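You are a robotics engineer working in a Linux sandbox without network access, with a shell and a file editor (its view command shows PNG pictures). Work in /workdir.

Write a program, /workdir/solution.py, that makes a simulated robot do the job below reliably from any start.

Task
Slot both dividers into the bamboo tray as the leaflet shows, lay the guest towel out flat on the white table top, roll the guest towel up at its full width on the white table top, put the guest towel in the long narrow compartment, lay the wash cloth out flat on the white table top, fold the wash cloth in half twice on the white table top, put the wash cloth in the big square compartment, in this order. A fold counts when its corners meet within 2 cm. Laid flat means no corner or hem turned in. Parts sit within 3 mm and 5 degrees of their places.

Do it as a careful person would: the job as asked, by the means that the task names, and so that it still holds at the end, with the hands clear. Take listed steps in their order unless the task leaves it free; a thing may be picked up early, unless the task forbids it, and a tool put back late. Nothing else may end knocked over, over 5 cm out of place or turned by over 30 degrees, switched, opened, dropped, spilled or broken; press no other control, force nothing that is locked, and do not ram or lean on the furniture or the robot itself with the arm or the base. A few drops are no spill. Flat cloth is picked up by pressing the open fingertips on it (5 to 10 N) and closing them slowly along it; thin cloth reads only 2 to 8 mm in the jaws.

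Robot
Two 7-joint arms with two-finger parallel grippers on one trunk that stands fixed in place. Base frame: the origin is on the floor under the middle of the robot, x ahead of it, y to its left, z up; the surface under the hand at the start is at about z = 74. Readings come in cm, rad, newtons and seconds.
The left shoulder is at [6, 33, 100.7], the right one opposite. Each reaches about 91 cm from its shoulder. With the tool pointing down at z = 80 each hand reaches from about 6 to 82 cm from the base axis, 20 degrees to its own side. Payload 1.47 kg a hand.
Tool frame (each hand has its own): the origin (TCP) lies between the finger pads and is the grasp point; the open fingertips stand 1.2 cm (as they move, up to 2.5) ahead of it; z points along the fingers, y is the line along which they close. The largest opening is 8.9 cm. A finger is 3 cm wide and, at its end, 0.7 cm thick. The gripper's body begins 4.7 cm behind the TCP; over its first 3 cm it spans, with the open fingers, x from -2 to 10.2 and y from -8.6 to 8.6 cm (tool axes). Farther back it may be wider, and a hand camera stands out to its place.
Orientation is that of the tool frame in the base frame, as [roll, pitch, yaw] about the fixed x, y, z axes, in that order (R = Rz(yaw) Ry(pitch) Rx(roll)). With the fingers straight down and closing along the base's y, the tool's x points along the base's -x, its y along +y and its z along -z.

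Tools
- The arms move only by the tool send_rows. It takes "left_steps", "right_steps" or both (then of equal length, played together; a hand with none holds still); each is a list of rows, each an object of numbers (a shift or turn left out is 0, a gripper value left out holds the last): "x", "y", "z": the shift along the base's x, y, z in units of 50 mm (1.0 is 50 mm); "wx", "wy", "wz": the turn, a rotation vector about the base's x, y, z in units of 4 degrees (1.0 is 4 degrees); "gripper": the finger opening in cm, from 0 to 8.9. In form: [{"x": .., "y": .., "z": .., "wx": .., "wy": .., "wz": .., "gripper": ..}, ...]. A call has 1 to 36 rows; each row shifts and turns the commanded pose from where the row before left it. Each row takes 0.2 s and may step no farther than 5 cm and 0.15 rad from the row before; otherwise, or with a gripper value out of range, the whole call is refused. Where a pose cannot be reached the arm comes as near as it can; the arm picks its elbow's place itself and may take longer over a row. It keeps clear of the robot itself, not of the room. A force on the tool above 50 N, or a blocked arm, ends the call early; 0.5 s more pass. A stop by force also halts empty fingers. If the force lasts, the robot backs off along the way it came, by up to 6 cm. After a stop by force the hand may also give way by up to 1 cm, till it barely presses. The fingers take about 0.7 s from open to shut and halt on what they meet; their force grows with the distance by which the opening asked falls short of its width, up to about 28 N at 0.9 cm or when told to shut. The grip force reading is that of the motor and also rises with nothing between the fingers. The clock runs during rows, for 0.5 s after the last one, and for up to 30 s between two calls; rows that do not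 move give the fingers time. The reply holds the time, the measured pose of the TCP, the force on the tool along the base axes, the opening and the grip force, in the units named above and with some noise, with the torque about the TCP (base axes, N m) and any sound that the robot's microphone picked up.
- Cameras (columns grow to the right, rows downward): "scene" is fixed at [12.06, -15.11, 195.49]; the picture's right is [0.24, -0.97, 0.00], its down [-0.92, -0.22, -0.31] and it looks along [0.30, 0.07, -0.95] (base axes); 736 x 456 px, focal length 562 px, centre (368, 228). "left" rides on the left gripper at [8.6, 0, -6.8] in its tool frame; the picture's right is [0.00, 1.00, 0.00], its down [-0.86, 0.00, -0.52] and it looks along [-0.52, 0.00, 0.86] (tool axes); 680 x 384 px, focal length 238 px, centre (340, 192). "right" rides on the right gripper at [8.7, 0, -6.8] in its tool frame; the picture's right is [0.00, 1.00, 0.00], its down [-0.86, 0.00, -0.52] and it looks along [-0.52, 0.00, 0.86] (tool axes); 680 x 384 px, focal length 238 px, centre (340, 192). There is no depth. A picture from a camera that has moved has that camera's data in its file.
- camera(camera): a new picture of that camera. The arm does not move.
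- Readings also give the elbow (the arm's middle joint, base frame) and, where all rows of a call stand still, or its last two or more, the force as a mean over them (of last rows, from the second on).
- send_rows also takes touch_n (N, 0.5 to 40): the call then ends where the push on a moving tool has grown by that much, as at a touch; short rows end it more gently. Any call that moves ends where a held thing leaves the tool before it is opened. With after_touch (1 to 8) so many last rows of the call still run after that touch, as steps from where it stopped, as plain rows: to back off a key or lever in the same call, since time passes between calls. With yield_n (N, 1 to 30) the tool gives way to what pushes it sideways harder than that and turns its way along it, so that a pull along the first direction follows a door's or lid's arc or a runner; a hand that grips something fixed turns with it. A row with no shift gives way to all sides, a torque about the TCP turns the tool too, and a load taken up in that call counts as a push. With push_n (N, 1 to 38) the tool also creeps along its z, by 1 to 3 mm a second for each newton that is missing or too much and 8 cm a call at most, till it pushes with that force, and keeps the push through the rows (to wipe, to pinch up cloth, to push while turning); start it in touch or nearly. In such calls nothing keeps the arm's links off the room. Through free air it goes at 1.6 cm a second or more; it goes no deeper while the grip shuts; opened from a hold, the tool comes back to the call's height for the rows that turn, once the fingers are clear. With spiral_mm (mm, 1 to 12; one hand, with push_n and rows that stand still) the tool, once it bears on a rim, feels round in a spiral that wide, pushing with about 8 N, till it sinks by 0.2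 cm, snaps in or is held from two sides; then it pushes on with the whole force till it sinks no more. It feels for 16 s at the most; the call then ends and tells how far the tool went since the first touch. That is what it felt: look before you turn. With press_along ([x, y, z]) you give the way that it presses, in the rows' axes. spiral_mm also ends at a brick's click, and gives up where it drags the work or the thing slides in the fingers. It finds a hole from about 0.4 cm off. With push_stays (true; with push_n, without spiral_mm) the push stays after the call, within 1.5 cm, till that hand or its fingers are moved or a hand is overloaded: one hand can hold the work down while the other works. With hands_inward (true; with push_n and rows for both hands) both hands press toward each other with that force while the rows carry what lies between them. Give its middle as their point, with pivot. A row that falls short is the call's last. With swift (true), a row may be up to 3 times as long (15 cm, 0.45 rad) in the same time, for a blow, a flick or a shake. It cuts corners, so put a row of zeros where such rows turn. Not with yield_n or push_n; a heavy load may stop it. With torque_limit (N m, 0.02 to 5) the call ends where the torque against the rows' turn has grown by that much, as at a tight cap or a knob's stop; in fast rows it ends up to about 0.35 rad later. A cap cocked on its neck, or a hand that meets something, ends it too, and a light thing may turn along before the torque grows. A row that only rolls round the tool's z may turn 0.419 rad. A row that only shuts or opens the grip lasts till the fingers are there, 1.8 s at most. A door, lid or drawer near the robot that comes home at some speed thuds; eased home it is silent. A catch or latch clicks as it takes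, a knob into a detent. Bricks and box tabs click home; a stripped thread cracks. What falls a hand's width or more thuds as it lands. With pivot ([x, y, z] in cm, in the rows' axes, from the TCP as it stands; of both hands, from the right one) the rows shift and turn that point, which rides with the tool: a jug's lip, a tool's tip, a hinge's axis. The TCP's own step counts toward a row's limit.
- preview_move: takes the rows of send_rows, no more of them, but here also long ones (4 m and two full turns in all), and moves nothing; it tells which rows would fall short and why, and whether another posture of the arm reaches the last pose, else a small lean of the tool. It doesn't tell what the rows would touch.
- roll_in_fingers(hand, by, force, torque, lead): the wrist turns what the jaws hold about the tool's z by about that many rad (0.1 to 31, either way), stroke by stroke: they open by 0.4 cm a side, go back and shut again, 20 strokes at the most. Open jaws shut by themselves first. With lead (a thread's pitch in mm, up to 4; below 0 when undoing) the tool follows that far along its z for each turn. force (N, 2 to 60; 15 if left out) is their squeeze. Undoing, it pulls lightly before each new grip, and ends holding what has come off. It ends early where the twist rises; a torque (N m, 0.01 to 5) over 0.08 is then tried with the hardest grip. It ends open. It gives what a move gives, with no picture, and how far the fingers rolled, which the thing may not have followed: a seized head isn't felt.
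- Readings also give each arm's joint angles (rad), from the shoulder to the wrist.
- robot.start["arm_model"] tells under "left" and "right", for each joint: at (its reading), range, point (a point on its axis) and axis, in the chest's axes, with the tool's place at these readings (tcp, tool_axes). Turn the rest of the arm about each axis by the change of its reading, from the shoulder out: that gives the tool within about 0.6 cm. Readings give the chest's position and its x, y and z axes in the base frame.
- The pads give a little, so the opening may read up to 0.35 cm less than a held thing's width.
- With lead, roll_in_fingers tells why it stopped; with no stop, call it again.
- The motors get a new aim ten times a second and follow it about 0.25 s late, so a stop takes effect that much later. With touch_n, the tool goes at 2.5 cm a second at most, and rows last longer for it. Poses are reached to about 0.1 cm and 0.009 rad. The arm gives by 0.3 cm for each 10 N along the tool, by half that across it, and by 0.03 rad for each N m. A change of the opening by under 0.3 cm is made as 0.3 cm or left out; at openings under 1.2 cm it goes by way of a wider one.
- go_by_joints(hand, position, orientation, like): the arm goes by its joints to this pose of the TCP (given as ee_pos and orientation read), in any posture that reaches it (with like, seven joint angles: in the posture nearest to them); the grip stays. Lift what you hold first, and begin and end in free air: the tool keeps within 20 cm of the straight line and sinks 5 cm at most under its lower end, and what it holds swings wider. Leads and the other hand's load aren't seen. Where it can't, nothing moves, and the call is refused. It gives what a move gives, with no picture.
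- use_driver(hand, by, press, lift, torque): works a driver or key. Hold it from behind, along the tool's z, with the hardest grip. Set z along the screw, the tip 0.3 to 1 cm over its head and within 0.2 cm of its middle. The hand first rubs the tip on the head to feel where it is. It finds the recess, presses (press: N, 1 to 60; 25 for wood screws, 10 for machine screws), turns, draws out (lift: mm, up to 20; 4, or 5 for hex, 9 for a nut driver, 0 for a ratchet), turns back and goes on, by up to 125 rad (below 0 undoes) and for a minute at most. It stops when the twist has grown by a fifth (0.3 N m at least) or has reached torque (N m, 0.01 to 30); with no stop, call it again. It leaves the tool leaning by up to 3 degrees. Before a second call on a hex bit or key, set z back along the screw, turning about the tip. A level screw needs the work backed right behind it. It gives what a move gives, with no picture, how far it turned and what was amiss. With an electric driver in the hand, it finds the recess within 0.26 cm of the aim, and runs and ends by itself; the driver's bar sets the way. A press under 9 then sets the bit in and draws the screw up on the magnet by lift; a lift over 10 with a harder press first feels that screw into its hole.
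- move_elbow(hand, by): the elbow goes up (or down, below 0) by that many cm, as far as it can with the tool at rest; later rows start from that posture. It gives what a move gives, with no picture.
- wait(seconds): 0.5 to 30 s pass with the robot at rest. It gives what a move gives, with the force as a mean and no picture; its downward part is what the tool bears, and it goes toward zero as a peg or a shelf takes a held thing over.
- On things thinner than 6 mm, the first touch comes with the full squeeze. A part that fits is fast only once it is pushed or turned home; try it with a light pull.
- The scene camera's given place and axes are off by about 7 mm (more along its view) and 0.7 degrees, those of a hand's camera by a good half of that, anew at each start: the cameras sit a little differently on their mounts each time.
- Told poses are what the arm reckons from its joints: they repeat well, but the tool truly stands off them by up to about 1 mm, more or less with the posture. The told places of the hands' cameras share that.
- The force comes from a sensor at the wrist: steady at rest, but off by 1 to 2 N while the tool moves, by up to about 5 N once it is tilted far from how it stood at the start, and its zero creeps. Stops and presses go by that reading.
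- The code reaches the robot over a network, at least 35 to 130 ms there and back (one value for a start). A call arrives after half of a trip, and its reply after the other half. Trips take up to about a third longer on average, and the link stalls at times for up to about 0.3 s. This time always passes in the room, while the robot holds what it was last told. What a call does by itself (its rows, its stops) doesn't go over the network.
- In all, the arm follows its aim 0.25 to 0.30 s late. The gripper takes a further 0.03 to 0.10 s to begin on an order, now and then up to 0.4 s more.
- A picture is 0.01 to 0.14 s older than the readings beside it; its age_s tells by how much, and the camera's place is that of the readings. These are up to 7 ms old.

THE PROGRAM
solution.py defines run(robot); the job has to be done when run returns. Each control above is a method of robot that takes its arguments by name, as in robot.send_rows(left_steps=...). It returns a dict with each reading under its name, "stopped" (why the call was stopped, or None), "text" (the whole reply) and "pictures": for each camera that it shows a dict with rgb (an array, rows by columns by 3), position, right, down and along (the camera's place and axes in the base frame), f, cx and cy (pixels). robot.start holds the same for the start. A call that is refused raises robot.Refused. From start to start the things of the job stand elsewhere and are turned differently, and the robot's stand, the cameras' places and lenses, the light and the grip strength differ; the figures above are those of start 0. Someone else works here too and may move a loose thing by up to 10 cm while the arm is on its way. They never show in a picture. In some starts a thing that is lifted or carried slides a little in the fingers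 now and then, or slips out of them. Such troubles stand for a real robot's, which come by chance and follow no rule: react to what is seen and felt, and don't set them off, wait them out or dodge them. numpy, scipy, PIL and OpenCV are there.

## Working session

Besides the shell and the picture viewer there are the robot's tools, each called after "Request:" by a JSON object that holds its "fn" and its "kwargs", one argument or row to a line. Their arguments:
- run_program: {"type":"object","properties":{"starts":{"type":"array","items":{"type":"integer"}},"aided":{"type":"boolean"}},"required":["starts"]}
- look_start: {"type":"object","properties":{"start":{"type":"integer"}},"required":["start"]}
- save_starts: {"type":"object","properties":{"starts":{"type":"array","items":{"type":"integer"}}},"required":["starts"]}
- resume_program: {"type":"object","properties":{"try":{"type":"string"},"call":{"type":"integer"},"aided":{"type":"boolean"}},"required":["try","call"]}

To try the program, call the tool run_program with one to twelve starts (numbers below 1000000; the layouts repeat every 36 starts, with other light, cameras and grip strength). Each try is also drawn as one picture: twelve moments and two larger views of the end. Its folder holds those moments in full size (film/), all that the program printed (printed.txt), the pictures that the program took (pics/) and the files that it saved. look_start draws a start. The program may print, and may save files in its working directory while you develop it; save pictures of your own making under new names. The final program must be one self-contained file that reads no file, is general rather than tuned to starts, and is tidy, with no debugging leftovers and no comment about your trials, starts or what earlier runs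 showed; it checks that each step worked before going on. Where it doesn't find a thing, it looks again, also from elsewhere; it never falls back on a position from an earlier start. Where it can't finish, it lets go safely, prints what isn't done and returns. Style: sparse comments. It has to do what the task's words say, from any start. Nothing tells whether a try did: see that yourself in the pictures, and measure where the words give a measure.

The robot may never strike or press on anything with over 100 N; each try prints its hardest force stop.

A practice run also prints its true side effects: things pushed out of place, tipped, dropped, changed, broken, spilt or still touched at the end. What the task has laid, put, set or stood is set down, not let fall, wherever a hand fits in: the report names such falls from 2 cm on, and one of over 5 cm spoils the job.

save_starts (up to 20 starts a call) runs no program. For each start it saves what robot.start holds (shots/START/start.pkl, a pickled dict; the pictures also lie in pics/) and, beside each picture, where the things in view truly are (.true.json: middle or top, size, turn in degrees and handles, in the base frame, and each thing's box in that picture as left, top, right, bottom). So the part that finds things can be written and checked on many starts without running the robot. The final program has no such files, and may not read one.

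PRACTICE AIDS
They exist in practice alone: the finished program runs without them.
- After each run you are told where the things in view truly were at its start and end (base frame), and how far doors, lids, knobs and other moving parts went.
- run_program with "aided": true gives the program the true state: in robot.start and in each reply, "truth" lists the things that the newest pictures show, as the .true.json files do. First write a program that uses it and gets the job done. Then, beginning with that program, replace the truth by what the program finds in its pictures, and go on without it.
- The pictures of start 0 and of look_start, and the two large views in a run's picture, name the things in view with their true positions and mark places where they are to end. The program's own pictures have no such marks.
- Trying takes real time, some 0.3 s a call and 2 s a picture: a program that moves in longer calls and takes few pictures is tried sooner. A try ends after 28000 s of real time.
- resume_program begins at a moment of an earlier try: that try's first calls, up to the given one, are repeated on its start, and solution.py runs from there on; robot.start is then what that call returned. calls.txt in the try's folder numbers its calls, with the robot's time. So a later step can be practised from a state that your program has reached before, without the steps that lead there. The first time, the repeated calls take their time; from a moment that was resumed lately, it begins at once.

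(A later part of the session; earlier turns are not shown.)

View /workdir/dev/b.png

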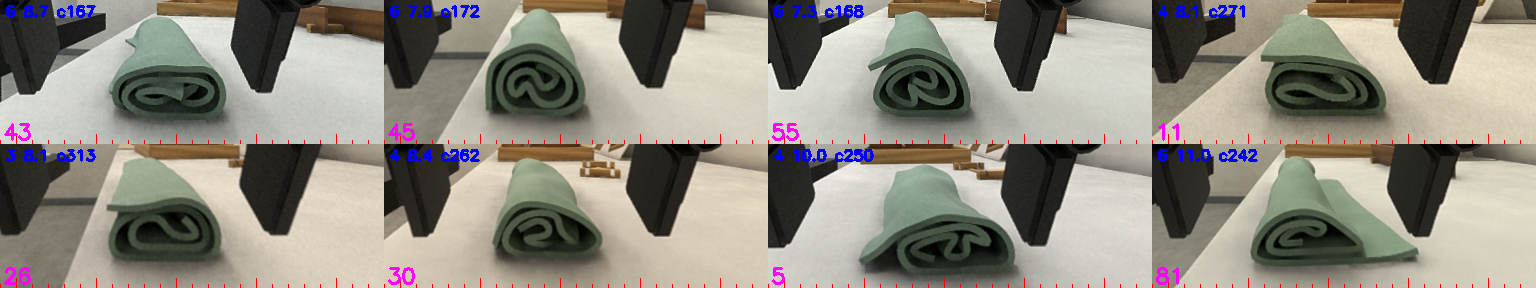

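View /workdir/dev/a.png

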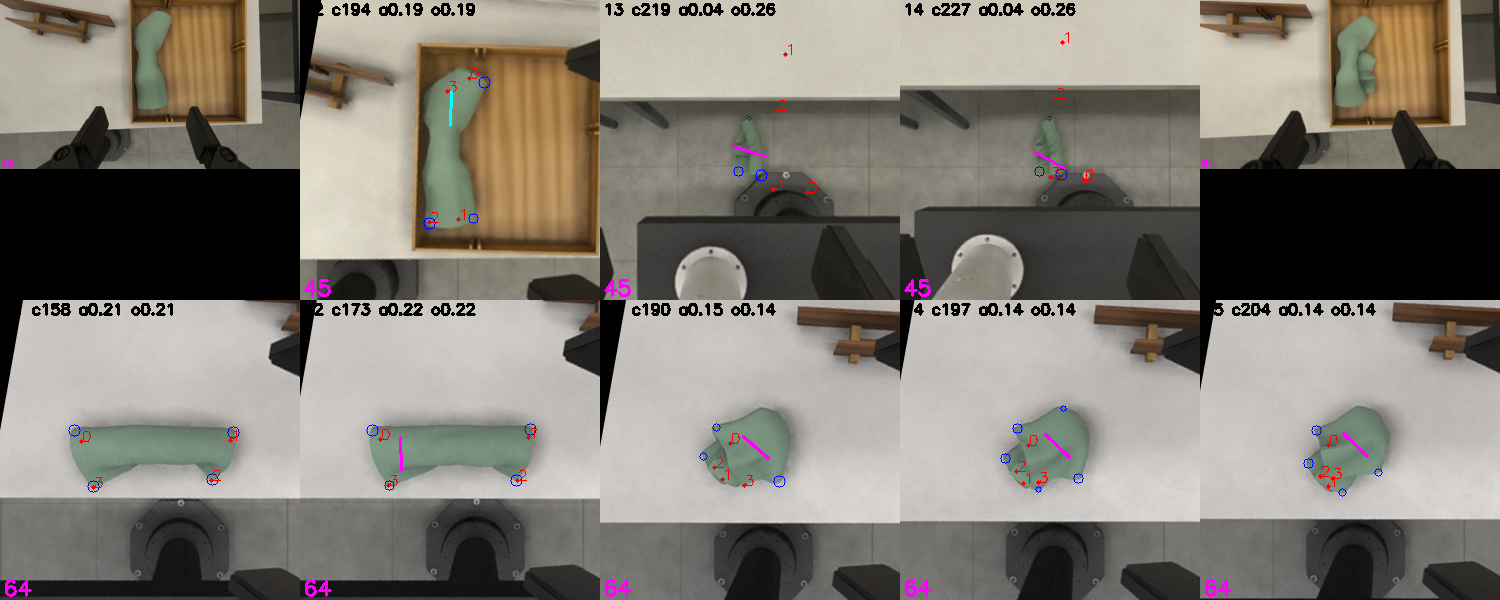

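```bash
cd /workdir; wc -l src/*.py; cat src/core.py src/main.py
```

```text
  239 src/bench.py
  538 src/cloth.py
  253 src/core.py
   21 src/main.py
  330 src/sight.py
  146 src/towel.py
   95 src/wash.py
  319 src/wood.py
 1941 total
import collections
import itertools
import math
import re

import cv2
import numpy as np
from scipy import ndimage
from scipy.spatial import distance
from scipy.spatial.transform import Rotation

HANDS = ("left", "right")
UP = np.array([0.0, 0.0, 1.0])
OPEN = 8.9


class Failed(Exception):
    pass


class Slipped(Exception):
    pass


class Blocked(Exception):
    pass


# ---------------------------------------------------------------- geometry

def vec(*v):
    return np.array(v, float)


def unit(v):
    v = np.asarray(v, float)
    return v / max(np.linalg.norm(v), 1e-9)


def norm(v):
    return float(np.linalg.norm(v))


def heading(a):
    return vec(math.cos(a), math.sin(a))


def angle(v):
    return math.atan2(v[1], v[0])


def perp(v):
    return vec(-v[1], v[0])


def wrap(a, period=2 * math.pi):
    return (a + period / 2) % period - period / 2


def at(xy, z):
    return vec(xy[0], xy[1], z)


def turn(rotvec):
    return Rotation.from_rotvec(rotvec).as_matrix()


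def rotvec(R):
    return Rotation.from_matrix(R).as_rotvec()


def down(yaw, lean=None):
    """Fingers down, camera toward `yaw`; `lean` tips the fingers that way by its length in rad."""
    c, s = math.cos(yaw), math.sin(yaw)
    R = np.array([[c, s, 0], [s, -c, 0], [0, 0, -1.0]])
    return R if lean is None else turn(vec(lean[1], -lean[0], 0)) @ R


def split(R):
    """The (yaw, lean) that `down` turns into R."""
    z = R[:, 2]
    lean = unit(z[:2]) * math.acos(np.clip(-z[2], -1, 1))
    return angle((turn(vec(-lean[1], lean[0], 0)) @ R)[:, 0]), lean


def project(pic, pts):
    d = np.asarray(pts, float) - pic["position"]
    depth = np.maximum(d @ pic["along"], 1e-3)
    return np.stack([pic["cx"] + pic["f"] * (d @ pic["right"]) / depth,
                     pic["cy"] + pic["f"] * (d @ pic["down"]) / depth], -1) - 0.5


def rays(pic, px):
    px = np.asarray(px, float) + 0.5
    return (pic["along"] + (px[..., :1] - pic["cx"]) / pic["f"] * pic["right"]
            + (px[..., 1:] - pic["cy"]) / pic["f"] * pic["down"])


def on_plane(pic, px, z):
    d = rays(pic, px)
    return pic["position"] + d * ((z - pic["position"][2]) / np.minimum(d[..., 2:], -1e-3))


# ---------------------------------------------------------------- arms

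def axis_turn(a, q):
    K = np.array([[0, -a[2], a[1]], [a[2], 0, -a[0]], [-a[1], a[0], 0]])
    return np.eye(3) + math.sin(q) * K + (1 - math.cos(q)) * K @ K


class Kinematics:
    def __init__(self, model, chest):
        self.q0 = np.array(model["at"])
        self.low, self.high = np.array(model["range"]).T
        self.points = np.array(model["point"]) + chest
        self.axes = np.array([unit(a) for a in model["axis"]])
        self.tcp = np.array(model["tcp"]) + chest
        self.tool = Rotation.from_matrix(np.array(model["tool_axes"]).T).as_matrix()
        self.shoulder = self.points[0]
        wrist = self.points[5]
        self.arm = norm(self.points[3] - self.shoulder) + norm(wrist - self.points[3])
        offset = self.tcp - wrist
        self.along = float(offset @ self.tool[:, 2])
        self.aside = math.sqrt(max(norm(offset) ** 2 - self.along ** 2, 0))

    def forward(self, q):
        R, t, points, axes = np.eye(3), np.zeros(3), [], []
        for p, a, dq in zip(self.points, self.axes, q - self.q0):
            points.append(R @ p + t)
            axes.append(R @ a)
            step = axis_turn(a, dq)
            t = t + R @ (p - step @ p)
            R = R @ step
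        return R @ self.tcp + t, R @ self.tool, np.array(points), np.array(axes)

    def slack(self, p, R):
        """How much farther the arm could stretch at this pose."""
        v = p - R[:, 2] * self.along - self.shoulder
        axial = float(v @ R[:, 2])
        radial = math.sqrt(max(v @ v - axial ** 2, 0))
        return self.arm - math.hypot(axial, radial - self.aside)


class Rig:
    """Both arms. A pose is [x, y, z, yaw, lean x, lean y, opening]."""

    def __init__(self, robot):
        self.robot = robot
        self.now = robot.start
        chest = np.array(self.now["chest position"])
        self.arms = {h: Kinematics(self.now["arm_model"][h], chest) for h in HANDS}
        self.grip = {h: min(self.now[h + "_grip_width"], OPEN) for h in HANDS}
        self.short_row = None

    def tool(self, hand):
        return (np.array(self.now[hand + "_ee_pos"], float),
                Rotation.from_euler("xyz", self.now[hand + "_orientation"]).as_matrix())

    def bearing(self, hand, p):
        """The yaw at which the last joint stands near its middle."""
        return angle(np.asarray(p)[:2] - self.arms[hand].shoulder[:2]) + (0.2 if hand == "right" else -0.2)

    def pose(self, hand):
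        p, R = self.tool(hand)
        yaw, lean = split(R)
        q7 = self.now[hand + "_joint angles"][6]
        guess = self.bearing(hand, p) + (q7 if hand == "left" else -q7)
        return vec(*p, guess + wrap(yaw - guess), *lean, self.grip[hand])

    def width(self, hand):
        return self.now[hand + "_grip_width"]

    def force(self, hand):
        return np.array(self.now[hand + "_force"], float)

    def take(self, reply):
        self.now = {**self.now, **reply}
        return reply

    def rows(self, paths, speed):
        last = {h: self.pose(h) for h in paths}
        rows, legs = {h: [] for h in paths}, []
        for k in range(len(next(iter(paths.values())))):
            count = 1
            for h in paths:
                d = paths[h][k] - last[h]
                count = max(count, norm(d[:3]) / min(speed * 0.2, 4.9),
                            (abs(d[3]) + norm(d[4:6])) / min(0.145, 0.03 + speed * 0.012))
            count = math.ceil(count - 1e-6)
            legs += [k] * count
            for h in paths:
                a, b = last[h], np.asarray(paths[h][k], float)
                for i in range(count):
                    u, v = a + (b - a) * i / count, a + (b - a) * (i + 1) / count
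                    w = rotvec(down(v[3], v[4:6]) @ down(u[3], u[4:6]).T) / math.radians(4)
                    d = (v - u)[:3] / 5
                    rows[h].append(dict(zip(("x", "y", "z", "wx", "wy", "wz", "gripper"),
                                            map(float, (*d, *w, np.clip(v[6], 0, OPEN))))))
                last[h] = b
        return rows, legs

    def send(self, rows, **options):
        for k in range(0, len(next(iter(rows.values()))), 36):
            reply = self.take(self.robot.send_rows(**{h + "_steps": r[k:k + 36] for h, r in rows.items()}, **options))
            for h, r in rows.items():
                for row in r[k:k + 36]:
                    self.grip[h] = row.get("gripper", self.grip[h])
            if "left the tool" in (reply["stopped"] or ""):
                raise Slipped(reply["stopped"])
            short = re.search(r"out of reach[^:]*: row (\d+)", reply["text"])
            if reply["stopped"] or short:
                self.short_row = k + int(short[1]) - 1 if short else None
                return reply["stopped"] or "out of reach"
        return None

    def move(self, paths, speed=22, **options):
        return self.send(self.rows({h: np.atleast_2d(p) for h, p in paths.items()}, speed)[0], **options)

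    def go(self, paths, speed=24):
        """A move that should meet nothing. A waypoint out of reach is passed as nearly as may be."""
        paths = {h: np.atleast_2d(p) for h, p in paths.items()}
        while len(next(iter(paths.values()))):
            rows, legs = self.rows(paths, speed)
            stop = self.send(rows)
            if not stop:
                return
            if "out of reach" not in stop:
                raise Blocked(stop)
            paths = {h: p[legs[self.short_row] + 1:] for h, p in paths.items()}

    def feel(self, hand):
        """Force and torque on the tool at rest."""
        self.send({hand: [{}, {}]})
        return self.force(hand), np.array(self.now[hand + "_wrist_torque"], float)

    def picture(self, camera):
        return self.take(self.robot.camera(camera=camera))["pictures"][camera]


def tip_reach(opening):
    """How far the fingertips stand ahead of the TCP."""
    return float(np.interp(opening, [0, 2, 3, 4.5, 6, 7.5, OPEN], [2.5, 2.55, 2.5, 2.36, 2.1, 1.73, 1.23]))


def pose(p, yaw, lean=(0, 0), grip=OPEN):
    return vec(*p, yaw, *lean, grip)


def moved(P, dx=0.0, dy=0.0, dz=0.0, grip=None):
    Q = P + vec(dx, dy, dz, 0, 0, 0, 0)
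    if grip is not None:
        Q[6] = grip
    return Q
from wash import *

# ---------------------------------------------------------------- the job


def run(robot):
    bench = Bench(robot)
    towel, wash = Towel(bench), WashCloth(bench)
    steps = [("looking over the table", bench.survey),
             ("slotting the long divider", Slotter(bench, LONG, "long divider").run),
             ("slotting the short divider", Slotter(bench, SHORT, "short divider").run),
             ("clearing a place for the towel", lambda: (bench.find_lane(), wash.park())),
             ("laying out, rolling and stowing the guest towel", lambda: towel.run(wash)),
             ("laying out, folding and stowing the wash cloth", wash.run)]
    try:
        while steps:
            steps[0][1]()
            steps.pop(0)
    except (Failed, Slipped, Blocked, robot.Refused) as reason:
        print(f"Stopped: {reason}. Not done: " + "; ".join(name for name, _ in steps))
    bench.finish()
```

```bash
cd /workdir; cat src/cloth.py
```

```text
from wood import *

# ---------------------------------------------------------------- cloth, as seen

LYING = TABLE + 0.35
AHEAD, LEFTWARD = vec(1, 0), vec(0, 1)


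class Corner:
    def __init__(self, index, xy, sides, runs):
        self.index, self.xy, self.sides, self.runs = index, xy, sides, runs
        self.inward = unit(sides[0] + sides[1])
        self.angle = math.acos(np.clip(sides[0] @ sides[1], -1, 1))
        self.quality = math.exp(-((self.angle - 1.45) / 0.6) ** 2) * (0.4 + 0.06 * sum(min(r, 5) for r in runs))


class Track:
    """A line on the table: s runs along it and t to its left."""

    def __init__(self, origin, u, length=0.0, breadth=0.0):
        self.origin, self.u, self.v, self.length, self.breadth = origin, u, perp(u), length, breadth

    def point(self, s, t=0.0):
        return self.origin + self.u * s + self.v * t

    def local(self, xy):
        return (xy - self.origin) @ np.array([self.u, self.v]).T

    def s_at(self, x):
        return (x - self.origin[0]) / self.u[0]


class Shape:
    """The outline of a cloth on the table."""

    STEP = 0.25

    def __init__(self, grid, mask):
        self.grid, self.mask = grid, mask
        self.area, self.middle = grid.area(mask), grid.xy[mask].mean(0)
        ring = max(cv2.findContours(mask.astype(np.uint8), cv2.RETR_EXTERNAL, cv2.CHAIN_APPROX_NONE)[0], key=len)[:, 0]
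        ring = ndimage.gaussian_filter1d(grid.xy[ring[:, 1], ring[:, 0]], 1.5, axis=0, mode="wrap")
        ring = np.vstack([ring, ring[:1]])
        s = np.r_[0, np.cumsum(np.linalg.norm(np.diff(ring, axis=0), axis=1))]
        t = np.arange(0, s[-1], self.STEP)
        self.ring = np.stack([np.interp(t, s, ring[:, k]) for k in (0, 1)], 1)
        if cv2.contourArea(self.ring.astype(np.float32), True) < 0:
            self.ring = self.ring[::-1]
        self.corners = self.find_corners()

    @classmethod
    def of(cls, view, kind, z=LYING, grid=Grid((18, -90), (108, 85), 0.2)):
        mask = view.kinds(grid.points(z)) == kind
        pieces = grid.pieces(ndimage.binary_fill_holes(grid.opened(grid.closed(mask, 1.0), 0.6)), 30)
        return cls(grid, pieces[0]) if pieces else None

    def stretch(self, start, count):
        return self.ring[(start + np.sign(count) * np.arange(abs(count) + 1)) % len(self.ring)]

    def find_corners(self):
        ahead, behind = (np.roll(self.ring, k, 0) - self.ring for k in (-12, 12))
        bend = (np.arctan2(behind[:, 1], behind[:, 0]) - np.arctan2(ahead[:, 1], ahead[:, 0])) % (2 * math.pi)
        corners = []
        for i in np.flatnonzero((bend < 2.3) & (bend == ndimage.minimum_filter1d(bend, 25, mode="wrap"))):
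            sides, runs = [], []
            for way in (1, -1):
                line = self.stretch(i, way * 170)
                side = unit(line[14] - line[3])
                bent = [np.abs((line[3:k] - line[3]) @ perp(unit(line[k] - line[3]))).max() > 0.25 + 0.008 * k
                        for k in range(8, 170, 4)]
                sides.append(side)
                runs.append(1.0 + (bent + [True]).index(True))
            corners.append(Corner(i, self.ring[i], sides, runs))
        return corners

    def bulge(self, a, b):
        """How far the outline from corner a on to corner b strays from a straight line."""
        line = self.stretch(a.index, (b.index - a.index) % len(self.ring))
        return float(np.abs((line - a.xy) @ perp(unit(b.xy - a.xy))).max())

    def core(self):
        depth = ndimage.distance_transform_edt(self.mask)
        return self.grid.xy[np.unravel_index(depth.argmax(), depth.shape)]

    def track(self, about):
        """The middle line of the rectangle that fits it best, running roughly along `about`."""
        yaw = self.grid.rectangle(self.mask)[3]
        axes = Track(self.middle, heading(angle(about) + wrap(yaw - angle(about), math.pi / 2)))
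        low, high = np.percentile(axes.local(self.ring), (6, 94), axis=0)
        return Track(axes.point(low[0], (low[1] + high[1]) / 2), axes.u, *(high - low))

    def ends(self, track, t):
        """Where it begins and ends along the track at this side offset."""
        s, side = track.local(self.ring).T
        s = s[np.abs(side - t) < max(1.5, np.abs(side - t).min() + 0.3)]
        middle = (s.min() + s.max()) / 2
        return float(np.median(s[s <= middle])), float(np.median(s[s >= middle]))

    def top_face(self, view, z):
        """The largest part of it that no edge of a layer crosses."""
        light = cv2.GaussianBlur(sample(view.light, project(view.pic, self.grid.points(z))), (0, 0), 1)
        smooth = self.mask & (np.hypot(*np.gradient(light, self.grid.step)) < 0.13)
        pieces = self.grid.pieces(self.grid.opened(smooth, 2.0), 30)
        return Shape(self.grid, ndimage.binary_fill_holes(pieces[0])) if pieces else None

    def gaps(self, track):
        """How far the outline stays from each corner of its rectangle."""
        return [np.linalg.norm(self.ring - track.point(s, t * track.breadth), axis=1).min()
                for s in (0, track.length) for t in (-0.5, 0.5)]


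# ---------------------------------------------------------------- cloth, as handled

class Pinch:
    """Where the jaws close on a cloth, and the line along which they do."""

    def __init__(self, xy, across, corner=None, tilt=0.0):
        self.xy, self.across, self.corner, self.lean = xy, across, corner, across * tilt


Hold = collections.namedtuple("Hold", "score lean hem pinches yaws")


class Cloth:
    def __init__(self, bench, kind, size, name):
        self.b, self.kind, self.size, self.name = bench, kind, size, name
        self.place = self.view = self.line = None
        self.yaws, self.twist = {}, 2.6

    @property
    def home(self):
        return vec(self.b.front + 13, self.b.lane + 16)

    # -- looking

    def look(self):
        b = self.b
        for _ in range(4):
            if self.place is None:
                self.place = self.search()
            if self.place[0] < b.front + 25 and self.place[1] < b.lane + 25:
                hand, other, yaw = "right", "left", 1.4
            else:
                hand, other, yaw = "left", "right", 0.0
            P = b.aimed(hand, self.place, yaw)
            b.travel({hand: P, other: b.rest_pose(other)}, 92)
            b.unwind(hand, P)
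            b.unwind("left", b.pose("left"))
            self.view = b.look(hand, P)
            shape = Shape.of(self.view, self.kind)
            if shape and norm(shape.middle - self.place) < 8:
                self.place = shape.middle
                return shape
            self.place = shape.middle if shape else None
        raise Failed(f"the {self.name} was lost from sight")

    def search(self):
        for hand, other in (HANDS, HANDS[::-1]):
            self.b.rest(other)
            for view in self.b.overviews(hand):
                shape = Shape.of(view, self.kind)
                if shape:
                    return shape.middle
        raise Failed(f"the {self.name} was not found")

    # -- fingertips

    def tip(self, hand):
        p, R = self.b.tool(hand)
        return p + R[:, 2] * tip_reach(self.b.grip[hand])

    def reaching(self, hand, tip, yaw, lean=(0, 0), grip=0, way=None, most=1.5):
        """The pose with the fingertips at `tip`, leaning along `way` as far as the reach demands."""
        b = self.b
        away = unit((tip - b.arms[hand].shoulder)[:2])
        way = away if way is None else way * np.sign(way @ away)
        poses = []
        for extra in np.arange(0, most, 0.03):
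            tilt = np.asarray(lean) + way * extra
            poses.append(pose(tip - down(yaw, tilt)[:, 2] * tip_reach(grip), yaw, tilt, grip))
            if b.slack(hand, poses[-1]) > 1.2:
                break
        return max(poses, key=lambda P: b.slack(hand, P))

    def pinch_pose(self, hand, pinch, yaw, height=0.0, grip=6.0):
        return self.reaching(hand, at(pinch.xy, TABLE + height), yaw, pinch.lean, grip, perp(pinch.across), 0.9)

    def pinch(self, pinches, yaws, grip=6.0, hover=5.0, shift=(0, 0), push=6):
        """Down till the fingertips touch, and shut them along the cloth while the hand moves by `shift`."""
        b = self.b
        above = {h: self.pinch_pose(h, p, yaws[h], hover, grip) for h, p in pinches.items()}
        b.travel(above, 90)
        if any(norm(b.pose(h)[:3] - P[:3]) > 1.5 for h, P in above.items()):
            self.twist = max(self.twist - 0.4, 1.8)
            return False
        for hand, pinch in pinches.items():
            b.move({hand: self.pinch_pose(hand, pinch, yaws[hand], -0.5, grip)}, touch_n=push / 2)
        if max(self.tip(h)[2] for h in pinches) > TABLE + hover - 1.5:
            return False
        closing = [{"gripper": float(g), "x": shift[0] / 30, "y": shift[1] / 30} for g in np.linspace(grip, 0, 7)[1:]]
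        stop = b.send({h: [{"gripper": grip}] * 2 + closing + [{}] for h in pinches}, push_n=push)
        self.yaws = dict(yaws)
        return self.holding(*pinches) and "force" not in (stop or "") and max(map(b.width, pinches)) < grip - 1.5

    def holding(self, *hands):
        return all(self.b.width(h) > 0.12 for h in hands)

    def release(self, hands, opening=5.0):
        b = self.b
        b.go({h: b.letting_go(h, opening) for h in hands}, 14)

    def stroke(self, track, spots, stations, speed, sideways=True):
        """Take the fingertips through stations (s, height, lean, opening), each hand offset by its (s, t)."""
        way, most = (track.v, 0.5) if sideways else (None, 1.0)
        self.b.go({h: [self.reaching(h, at(track.point(s + ds, t), TABLE + z), self.yaws[h], track.u * lean, grip, way, most)
                       for s, z, lean, grip in stations] for h, (ds, t) in spots.items()}, speed)

    def check_hold(self, *hands):
        if not self.holding(*hands):
            raise Slipped(self.name)

    def let_go(self, track, spots, s, z, lean, opening):
        """Open a little and draw the fingers out from under the layer they held."""
        out = -np.sign(lean)
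        self.stroke(track, spots, [(s, z, lean, opening)] * 2 + [(s + 2.2 * out, z + 0.6, lean, opening)], 6)
        self.stroke(track, spots, [(s + 3.5 * out, z + 2, lean / 2, opening), (s + 3 * out, 8, 0, 3)], 12)

    def outward(self, track, spots):
        """Yaws that close the jaws along the track, with the cameras away from each other."""
        return {h: self.b.yaw(h, track.point(*spot), angle(track.v * spot[1]) if len(spots) > 1 else angle(track.v),
                              2 * math.pi / (3 - len(spots))) for h, spot in spots.items()}

    def scoop(self, shape, track, sides, bite, tilt):
        """One finger holds the cloth `bite` from its edge while the other sweeps the edge up against it."""
        edges = {h: shape.ends(track, t)[0] for h, t in sides.items()}
        room = min(track.point(edges[h], t)[0] for h, t in sides.items()) - self.b.near
        grip = bite + (np.clip(room - 1.4, 0.6, 1.5) if track.u[0] > 0.7 else 1.5)
        spots = {h: (edges[h] + bite - grip / 2, t) for h, t in sides.items()}
        pinches = {h: Pinch(track.point(*spot), track.u, tilt=tilt) for h, spot in spots.items()}
        if not self.pinch(pinches, self.outward(track, spots), grip, shift=(track.u * grip / 2).tolist()):
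            raise Slipped(self.name)
        return np.mean([s for s, _ in spots.values()]) + grip / 2

    def unhand(self, track, spots, s, z, lean, opening=4.0, way=((2.5, 1.5), (4, 5))):
        """Let a scooped edge fall forward: the upper finger opens, then the lower one slides out from under it."""
        def jaws(ds, dz, gap):
            return s + ds - gap / 2 * math.cos(lean), z + dz - gap / 2 * math.sin(lean), lean, gap

        rise = max(0.8 + lean * 2, 0)
        self.stroke(track, spots, [jaws(0, 0, 1.3), jaws(0, rise, opening), jaws(0, rise, opening)], 4)
        self.stroke(track, spots, [jaws(ds, dz, opening) for ds, dz in way] + [(s + 2, 9, 0, opening)], 8)

    def slide(self, shape, goal, swing=0.0):
        """Draw the heap across the table with the left hand, turning it by `swing`."""
        b = self.b
        spot = shape.core()
        yaw = b.bearing("left", spot) + 0.2
        if self.pinch({"left": Pinch(spot, perp(heading(yaw)))}, {"left": yaw}):
            end = goal + (turn(UP * swing) @ at(spot - shape.middle, 0))[:2]
            b.go({"left": [self.reaching("left", at(spot + (end - spot) * t, TABLE + 1.5), yaw + swing * t)
                           for t in np.linspace(0, 1, 6)]}, 12)
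            self.place = goal
        self.release(["left"])

    def shake_out(self, shape, layered):
        """Hang it from one hand, by its top layer or by a corner, and lay it out across the lane."""
        b = self.b
        b.rest("right")
        corner = max(shape.corners, key=lambda c: c.quality - 0.02 * norm(c.xy - self.home), default=None)
        if layered or not corner:
            pinch, grip, push = Pinch(shape.core(), perp(heading(shape.grid.rectangle(shape.mask)[3]))), 3.5, 3
        else:
            pinch, grip, push = Pinch(corner.xy + corner.inward * 2, corner.inward), 6.0, 6
        yaw = b.yaw("left", pinch.xy, angle(perp(pinch.across)), math.pi)
        if not self.pinch({"left": pinch}, {"left": yaw}, grip, 8, push=push):
            raise Slipped(self.name)
        height, end = 0.95 * norm(self.size), vec(b.front + 8, b.lane + 4)
        way = [at(pinch.xy, 8), at(self.home, height * 0.6), at(end + LEFTWARD * 0.85 * height, height),
               at(end + LEFTWARD * 0.5 * height, 0.5 * height), at(end + LEFTWARD * 5, 4), at(end, 1.5)]
        b.go({"left": [self.reaching("left", p + UP * TABLE, yaw) for p in way]}, 14)
        self.release(["left"])
        self.place = end + LEFTWARD * 0.4 * height

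    def retrieve(self, shape):
        """Lift the cloth out of the tray, or from beside it, and bring it to the lane."""
        b = self.b
        b.rest("left")
        view = b.look_down("right", shape.middle, 36)
        if not b.track_tray(view):
            b.refind_tray()
        shape = Shape.of(view, self.kind, TABLE + 2.5) or shape
        depth = ndimage.distance_transform_edt(shape.mask)[shape.mask] * shape.grid.step
        spots = shape.grid.xy[shape.mask]
        x, y = ((spots - b.tray.p[:2]) @ b.tray.R[:2, :2]).T
        walls = (np.abs(np.abs(x) - TRAY[0] / 2), np.abs(x - CROSS[0]), np.abs(np.abs(y) - TRAY[1] / 2) - 2,
                 np.where(x > CROSS[0], np.abs(y - CROSS[1]) - 2, 9))
        spot = spots[np.argmax(np.minimum(depth + 1, np.min(walls, 0)))]
        yaw = b.yaw("right", spot, b.tray.yaw, math.pi)
        if self.pinch({"right": Pinch(spot, perp(heading(yaw)))}, {"right": yaw}, 5.0, 10):
            high = [at(spot, TABLE + 32), vec(b.front + 20, b.lane + 12, TABLE + 32)]
            b.go({"right": [b.within_reach("right", self.reaching("right", p, yaw)) for p in high]}, 14)
        self.set_down()

    def in_lane(self, kind):
        """Whether the last look showed any of that material in the lane."""
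        b = self.b
        grid = Grid((b.front, b.lane), (b.front + 42, min(b.lane + 30, b.left - 24)), 0.5)
        return grid.area(self.view.kinds(grid.points(LYING)) == kind) > 12

    def park(self):
        """Out of the lane, lengthwise along the table's left edge."""
        b = self.b
        self.place = None
        for _ in range(4):
            shape = self.look()
            if shape.ring[:, 1].min() > min(b.lane + 33, b.left - 23) and shape.ring[:, 0].min() > b.near + 24:
                return
            _, length, breadth, yaw = shape.grid.rectangle(shape.mask)
            try:
                side = np.clip(b.lane + 33 + breadth, b.left - 1.5, b.left + 2.5) - breadth / 2
                self.slide(shape, vec(min(b.near + 50, 80), min(side, b.lane + 50)), wrap(-yaw, math.pi))
            except (Slipped, Blocked):
                self.set_down()

    # -- laying flat

    def grips(self, shape, avoid):
        """Ways to take the cloth by two corners, the most promising first."""
        b, options = self.b, []
        for first, second in itertools.permutations(shape.corners, 2):
            span = norm(second.xy - first.xy)
            if not 13 < span < self.size[1] + 2.5:
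                continue
            along, bulge = unit(second.xy - first.xy), shape.bulge(first, second)
            hem = (bulge < 0.8 and abs(span - self.size[0] + 0.4) < 1.4
                   and all(abs(c.angle - 1.62) < 0.22 for c in (first, second)))
            score = first.quality + second.quality + 0.01 * span + hem
            if bulge < 1.5 and span > 0.8 * self.size[0]:
                inward = perp(along)
                pinches = [Pinch(c.xy + inward * 1.5 + along * s * 2.0, inward, c) for c, s in ((first, 1), (second, -1))]
                score += 0.4 + 0.6 * (abs(span - self.size[0]) < 3)
            else:
                pinches = [Pinch(c.xy + c.inward * 2.0, c.inward, c) for c in (first, second)]
            score -= sum(0.35 * (norm(c.xy - xy) < 5) for c in (first, second) for xy in avoid)
            score -= sum(self.crowded(p.xy, 4.5) for p in pinches)
            for order in (pinches, pinches[::-1]):
                swing = wrap(math.pi / 2 - angle(order[0].xy - order[1].xy))
                if abs(swing) > 1.65:
                    continue
                cost, yaws = self.stance(order, swing)
                pair = {h: Pinch(p.xy, perp(heading(yaws[h])), p.corner) for h, p in zip(HANDS, order)}
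                poses = {h: self.pinch_pose(h, p, yaws[h], 5) for h, p in pair.items()}
                lean = max(norm(P[4:6]) + (b.slack(h, P) < 0.5) for h, P in poses.items())
                if cost < 3:
                    options.append(Hold(score - cost - 0.15 * abs(swing) - lean - 0.5 * (lean > 0.5), lean, hem, pair, yaws))
        return sorted(options, key=lambda o: -o.score)

    def stance(self, pinches, swing):
        """Yaws that close along the pinches' lines as nearly as the wrists and the other hand allow, and their cost."""
        b, choices = self.b, []
        for hand, pinch, other in zip(HANDS, pinches, pinches[::-1]):
            choices.append([])
            for side, skew in itertools.product((1, -1), (0, 0.35, -0.35, 0.7, -0.7)):
                yaw = b.yaw(hand, pinch.xy, angle(pinch.across) + side * math.pi / 2 + skew)
                if max(abs(yaw - b.bearing(hand, pinch.xy)), abs(yaw + swing - b.bearing(hand, vec(50, 15)))) < self.twist:
                    choices[-1].append((0.6 * skew ** 2 + 0.05 * (1 + heading(yaw) @ unit(other.xy - pinch.xy)), yaw))
        for (cost, left), (more, right) in sorted(itertools.product(*choices), key=lambda c: c[0][0] + c[1][0]):
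            if b.clearance([p.xy for p in pinches], (left, right)) > 0.5:
                return cost + more, {"left": left, "right": right}
        return math.inf, {h: 0.0 for h in HANDS}

    def foreign(self, xy):
        """Which of these places show something other than this cloth or the bare table."""
        return np.isin(self.view.kinds(np.insert(xy, 2, LYING, -1)), (*WOOD, GREEN + YELLOW - self.kind))

    def crowded(self, xy, radius):
        return self.foreign(xy + np.array([heading(a) * radius for a in np.arange(0, 6.2, 0.2)])).mean() > 0.1

    def take(self, pinches, yaws):
        if not self.pinch(pinches, yaws):
            return False
        self.line = math.pi / 2 + wrap(angle(self.tip("left") - self.tip("right")) - math.pi / 2)
        self.b.go({h: self.reaching(h, self.tip(h) + UP * 4, yaws[h]) for h in HANDS}, 10)
        return self.holding(*HANDS)

    def span(self):
        return norm((self.tip("left") - self.tip("right"))[:2])

    def carry(self, stations, span=None, speed=16):
        """Move both held corners, side by side, so that the point between them passes these (x, y, height)."""
        state = vec(*(self.tip("left") + self.tip("right")) / 2, self.span(), self.line)
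        paths = {h: [] for h in HANDS}
        for x, y, z in stations:
            goal = vec(x, y, TABLE + z, span or state[3], math.pi / 2)
            count = int(max(norm((goal - state)[:3]) / 6, abs(goal[4] - state[4]) / 0.25)) + 1
            for s in np.linspace(state, goal, count + 1)[1:]:
                for hand, side in zip(HANDS, (0.5, -0.5)):
                    tip = s[:3] + at(heading(s[4]), 0) * side * s[3]
                    paths[hand].append(self.reaching(hand, tip, self.yaws[hand] + s[4] - self.line))
            state = goal
        self.yaws = {h: yaw + math.pi / 2 - self.line for h, yaw in self.yaws.items()}
        self.line = math.pi / 2
        self.b.go(paths, speed)

    def pull_taut(self, most):
        b = self.b
        out = at(unit((self.tip("left") - self.tip("right"))[:2]), 0) * max(most - self.span(), 0.2) / 2
        b.move({"left": moved(b.pose("left"), *out), "right": moved(b.pose("right"), *-out)}, 5, touch_n=3)
        self.check_hold(*HANDS)
        return self.span() - 0.4

    def lay(self, span, toward):
        """Let the hanging cloth touch down and draw it out along the lane."""
        b = self.b
        y = b.lane + max(span + 4, self.size[0]) / 2
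        drop = min(self.size.prod() / (span + 4), self.size[1]) - 4
        start, end = (b.front + drop + 8, max(b.front + 3, b.near + 7.3)) if toward else (b.front - 6, b.front + drop + 2)
        self.carry([(start, y, drop + 1)], span)
        self.carry([(end + (6 if toward else -6), y, 4), (end, y, 1.0 if toward else 1.5)], span, 12)
        self.place = vec(b.front + drop / 2 + 2, y)

    def set_down(self):
        """Lower whatever is still held onto the lane, let go and draw back."""
        b = self.b
        for hand in sorted(HANDS, key=b.width):
            tip, yaw = self.tip(hand), b.pose(hand)[3]
            try:
                if b.grip[hand] < 5 and self.holding(hand) and tip[2] > TABLE + 6:
                    self.place = vec(b.front + 12, b.lane + 15)
                    end = at(self.place - vec(7, 0), TABLE + 1.5)
                    over = at(self.place + vec(4, 0), tip[2])
                    b.go({hand: [self.reaching(hand, p, yaw, grip=b.grip[hand]) for p in (over, (over + end) / 2, end)]}, 12)
            except (Slipped, Blocked):
                pass
            b.withdraw(hand, max(b.width(hand) + 1, 5))

    def is_flat(self, shape):
        track = shape.track(AHEAD)
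        scale = vec(track.breadth, track.length) / self.size
        return (shape.area > 0.96 * self.size.prod() and max(shape.gaps(track)) < 1.4
                and scale.min() > 0.968 * max(scale.max(), 1))

    def well_placed(self, shape):
        b, track = self.b, shape.track(AHEAD)
        return (abs(track.u[1]) < 0.22 and shape.ring[:, 0].min() > b.near + 1.8 and track.origin[0] < b.front + 10
                and abs(shape.middle[1] - b.lane - 15) < 6
                and self.foreign(shape.ring + (shape.ring - shape.middle) * 0.06).mean() < 0.01)

    def spread(self, hold, toward):
        """Lift the cloth by two corners, pull it taut and lay it down. Returns where the corners were let go."""
        home = self.home
        if not self.take(hold.pinches, hold.yaws):
            raise Slipped(self.name)
        if self.size[0] == self.size[1] and not hold.hem:
            self.carry([(*home, 3)])
            self.place = home
            if self.pull_taut(self.size[1] + 2) > self.size[1]:
                self.carry([(*home, 1)])
                return self.drop()
        self.carry([(*home + vec(0, 3), self.size[1])])
        self.lay(self.pull_taut(norm(self.size) + 2), toward)
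        return self.drop()

    def drop(self):
        places = [self.tip(h)[:2] for h in HANDS]
        self.release(HANDS)
        return places

    def flatten(self, other=None, layered=False):
        """Lay it down by one end and then by the other until it lies flat in the lane."""
        b = self.b
        toward, avoid, best, stale = False, [], 0, 0
        for _ in range(30):
            shape = self.look()
            b.widen_lane(self.view, 2.5)
            flat, share = self.is_flat(shape), shape.area / self.size.prod()
            if flat and self.well_placed(shape):
                return shape
            if other and self.in_lane(other.kind):
                other.park()
                shape = self.look()
            stale, best = (0, share) if share > best + 0.06 else (stale + 1, best)
            holds, avoid = self.grips(shape, [] if flat else avoid), []
            if share > 0.9 and shape.track(AHEAD).breadth > self.size[0] + 6:
                holds = [hold for hold in holds if hold.hem]
            awkward = not holds or holds[0].lean > 0.5
            try:
                if shape.middle[1] < b.lane - 4:
                    self.retrieve(shape)
                elif awkward and norm(shape.middle - self.home) > 6:
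                    self.slide(shape, self.home)
                elif awkward or layered and share < 0.6 or stale > (2 if share < 0.6 else 6):
                    by_top, layered, best = layered or stale > 2 and share < 0.3, False, 0
                    self.shake_out(shape, by_top)
                else:
                    toward, layered = holds[0].hem and (flat or not toward), False
                    avoid = self.spread(holds[0], toward)
            except (Slipped, Blocked):
                self.set_down()
        raise Failed(f"the {self.name} does not lie flat")

    # -- putting away

    def over_tray(self, hover):
        """With the cloth in the right hand, go to `hover()` and see where the tray is now."""
        b = self.b
        for _ in range(3):
            b.go({"right": b.within_reach("right", hover())}, 16)
            b.send({"right": [{}]})
            self.check_hold("right")
            if b.track_tray(b.see("right")):
                return
            b.refind_tray()
        raise Failed("the tray was lost from sight")

    def in_tray(self, middle, size, height):
        """The cloth's extent along the tray's axes if it lies within that compartment."""
        b = self.b
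        self.place = b.tray.point(middle)[:2]
        self.view = b.look_down("right", self.place, 32)
        b.track_tray(self.view)
        shape = Shape.of(self.view, self.kind, FLOOR + height)
        if shape:
            local = (shape.ring - b.tray.point(middle)[:2]) @ b.tray.R[:2, :2]
            if np.all(np.abs(local) < size / 2 + 0.7):
                return np.ptp(np.percentile(local, (4, 96), axis=0), axis=0)
        return None

    def run(self, other=None):
        for attempt in range(6):
            shape = self.flatten(other, attempt > 0)
            try:
                shape = self.shape_up(shape)
                if shape and self.stow(shape):
                    return
            except (Slipped, Blocked):
                self.set_down()
        raise Failed(f"the {self.name} is not in its compartment as it should be")
```

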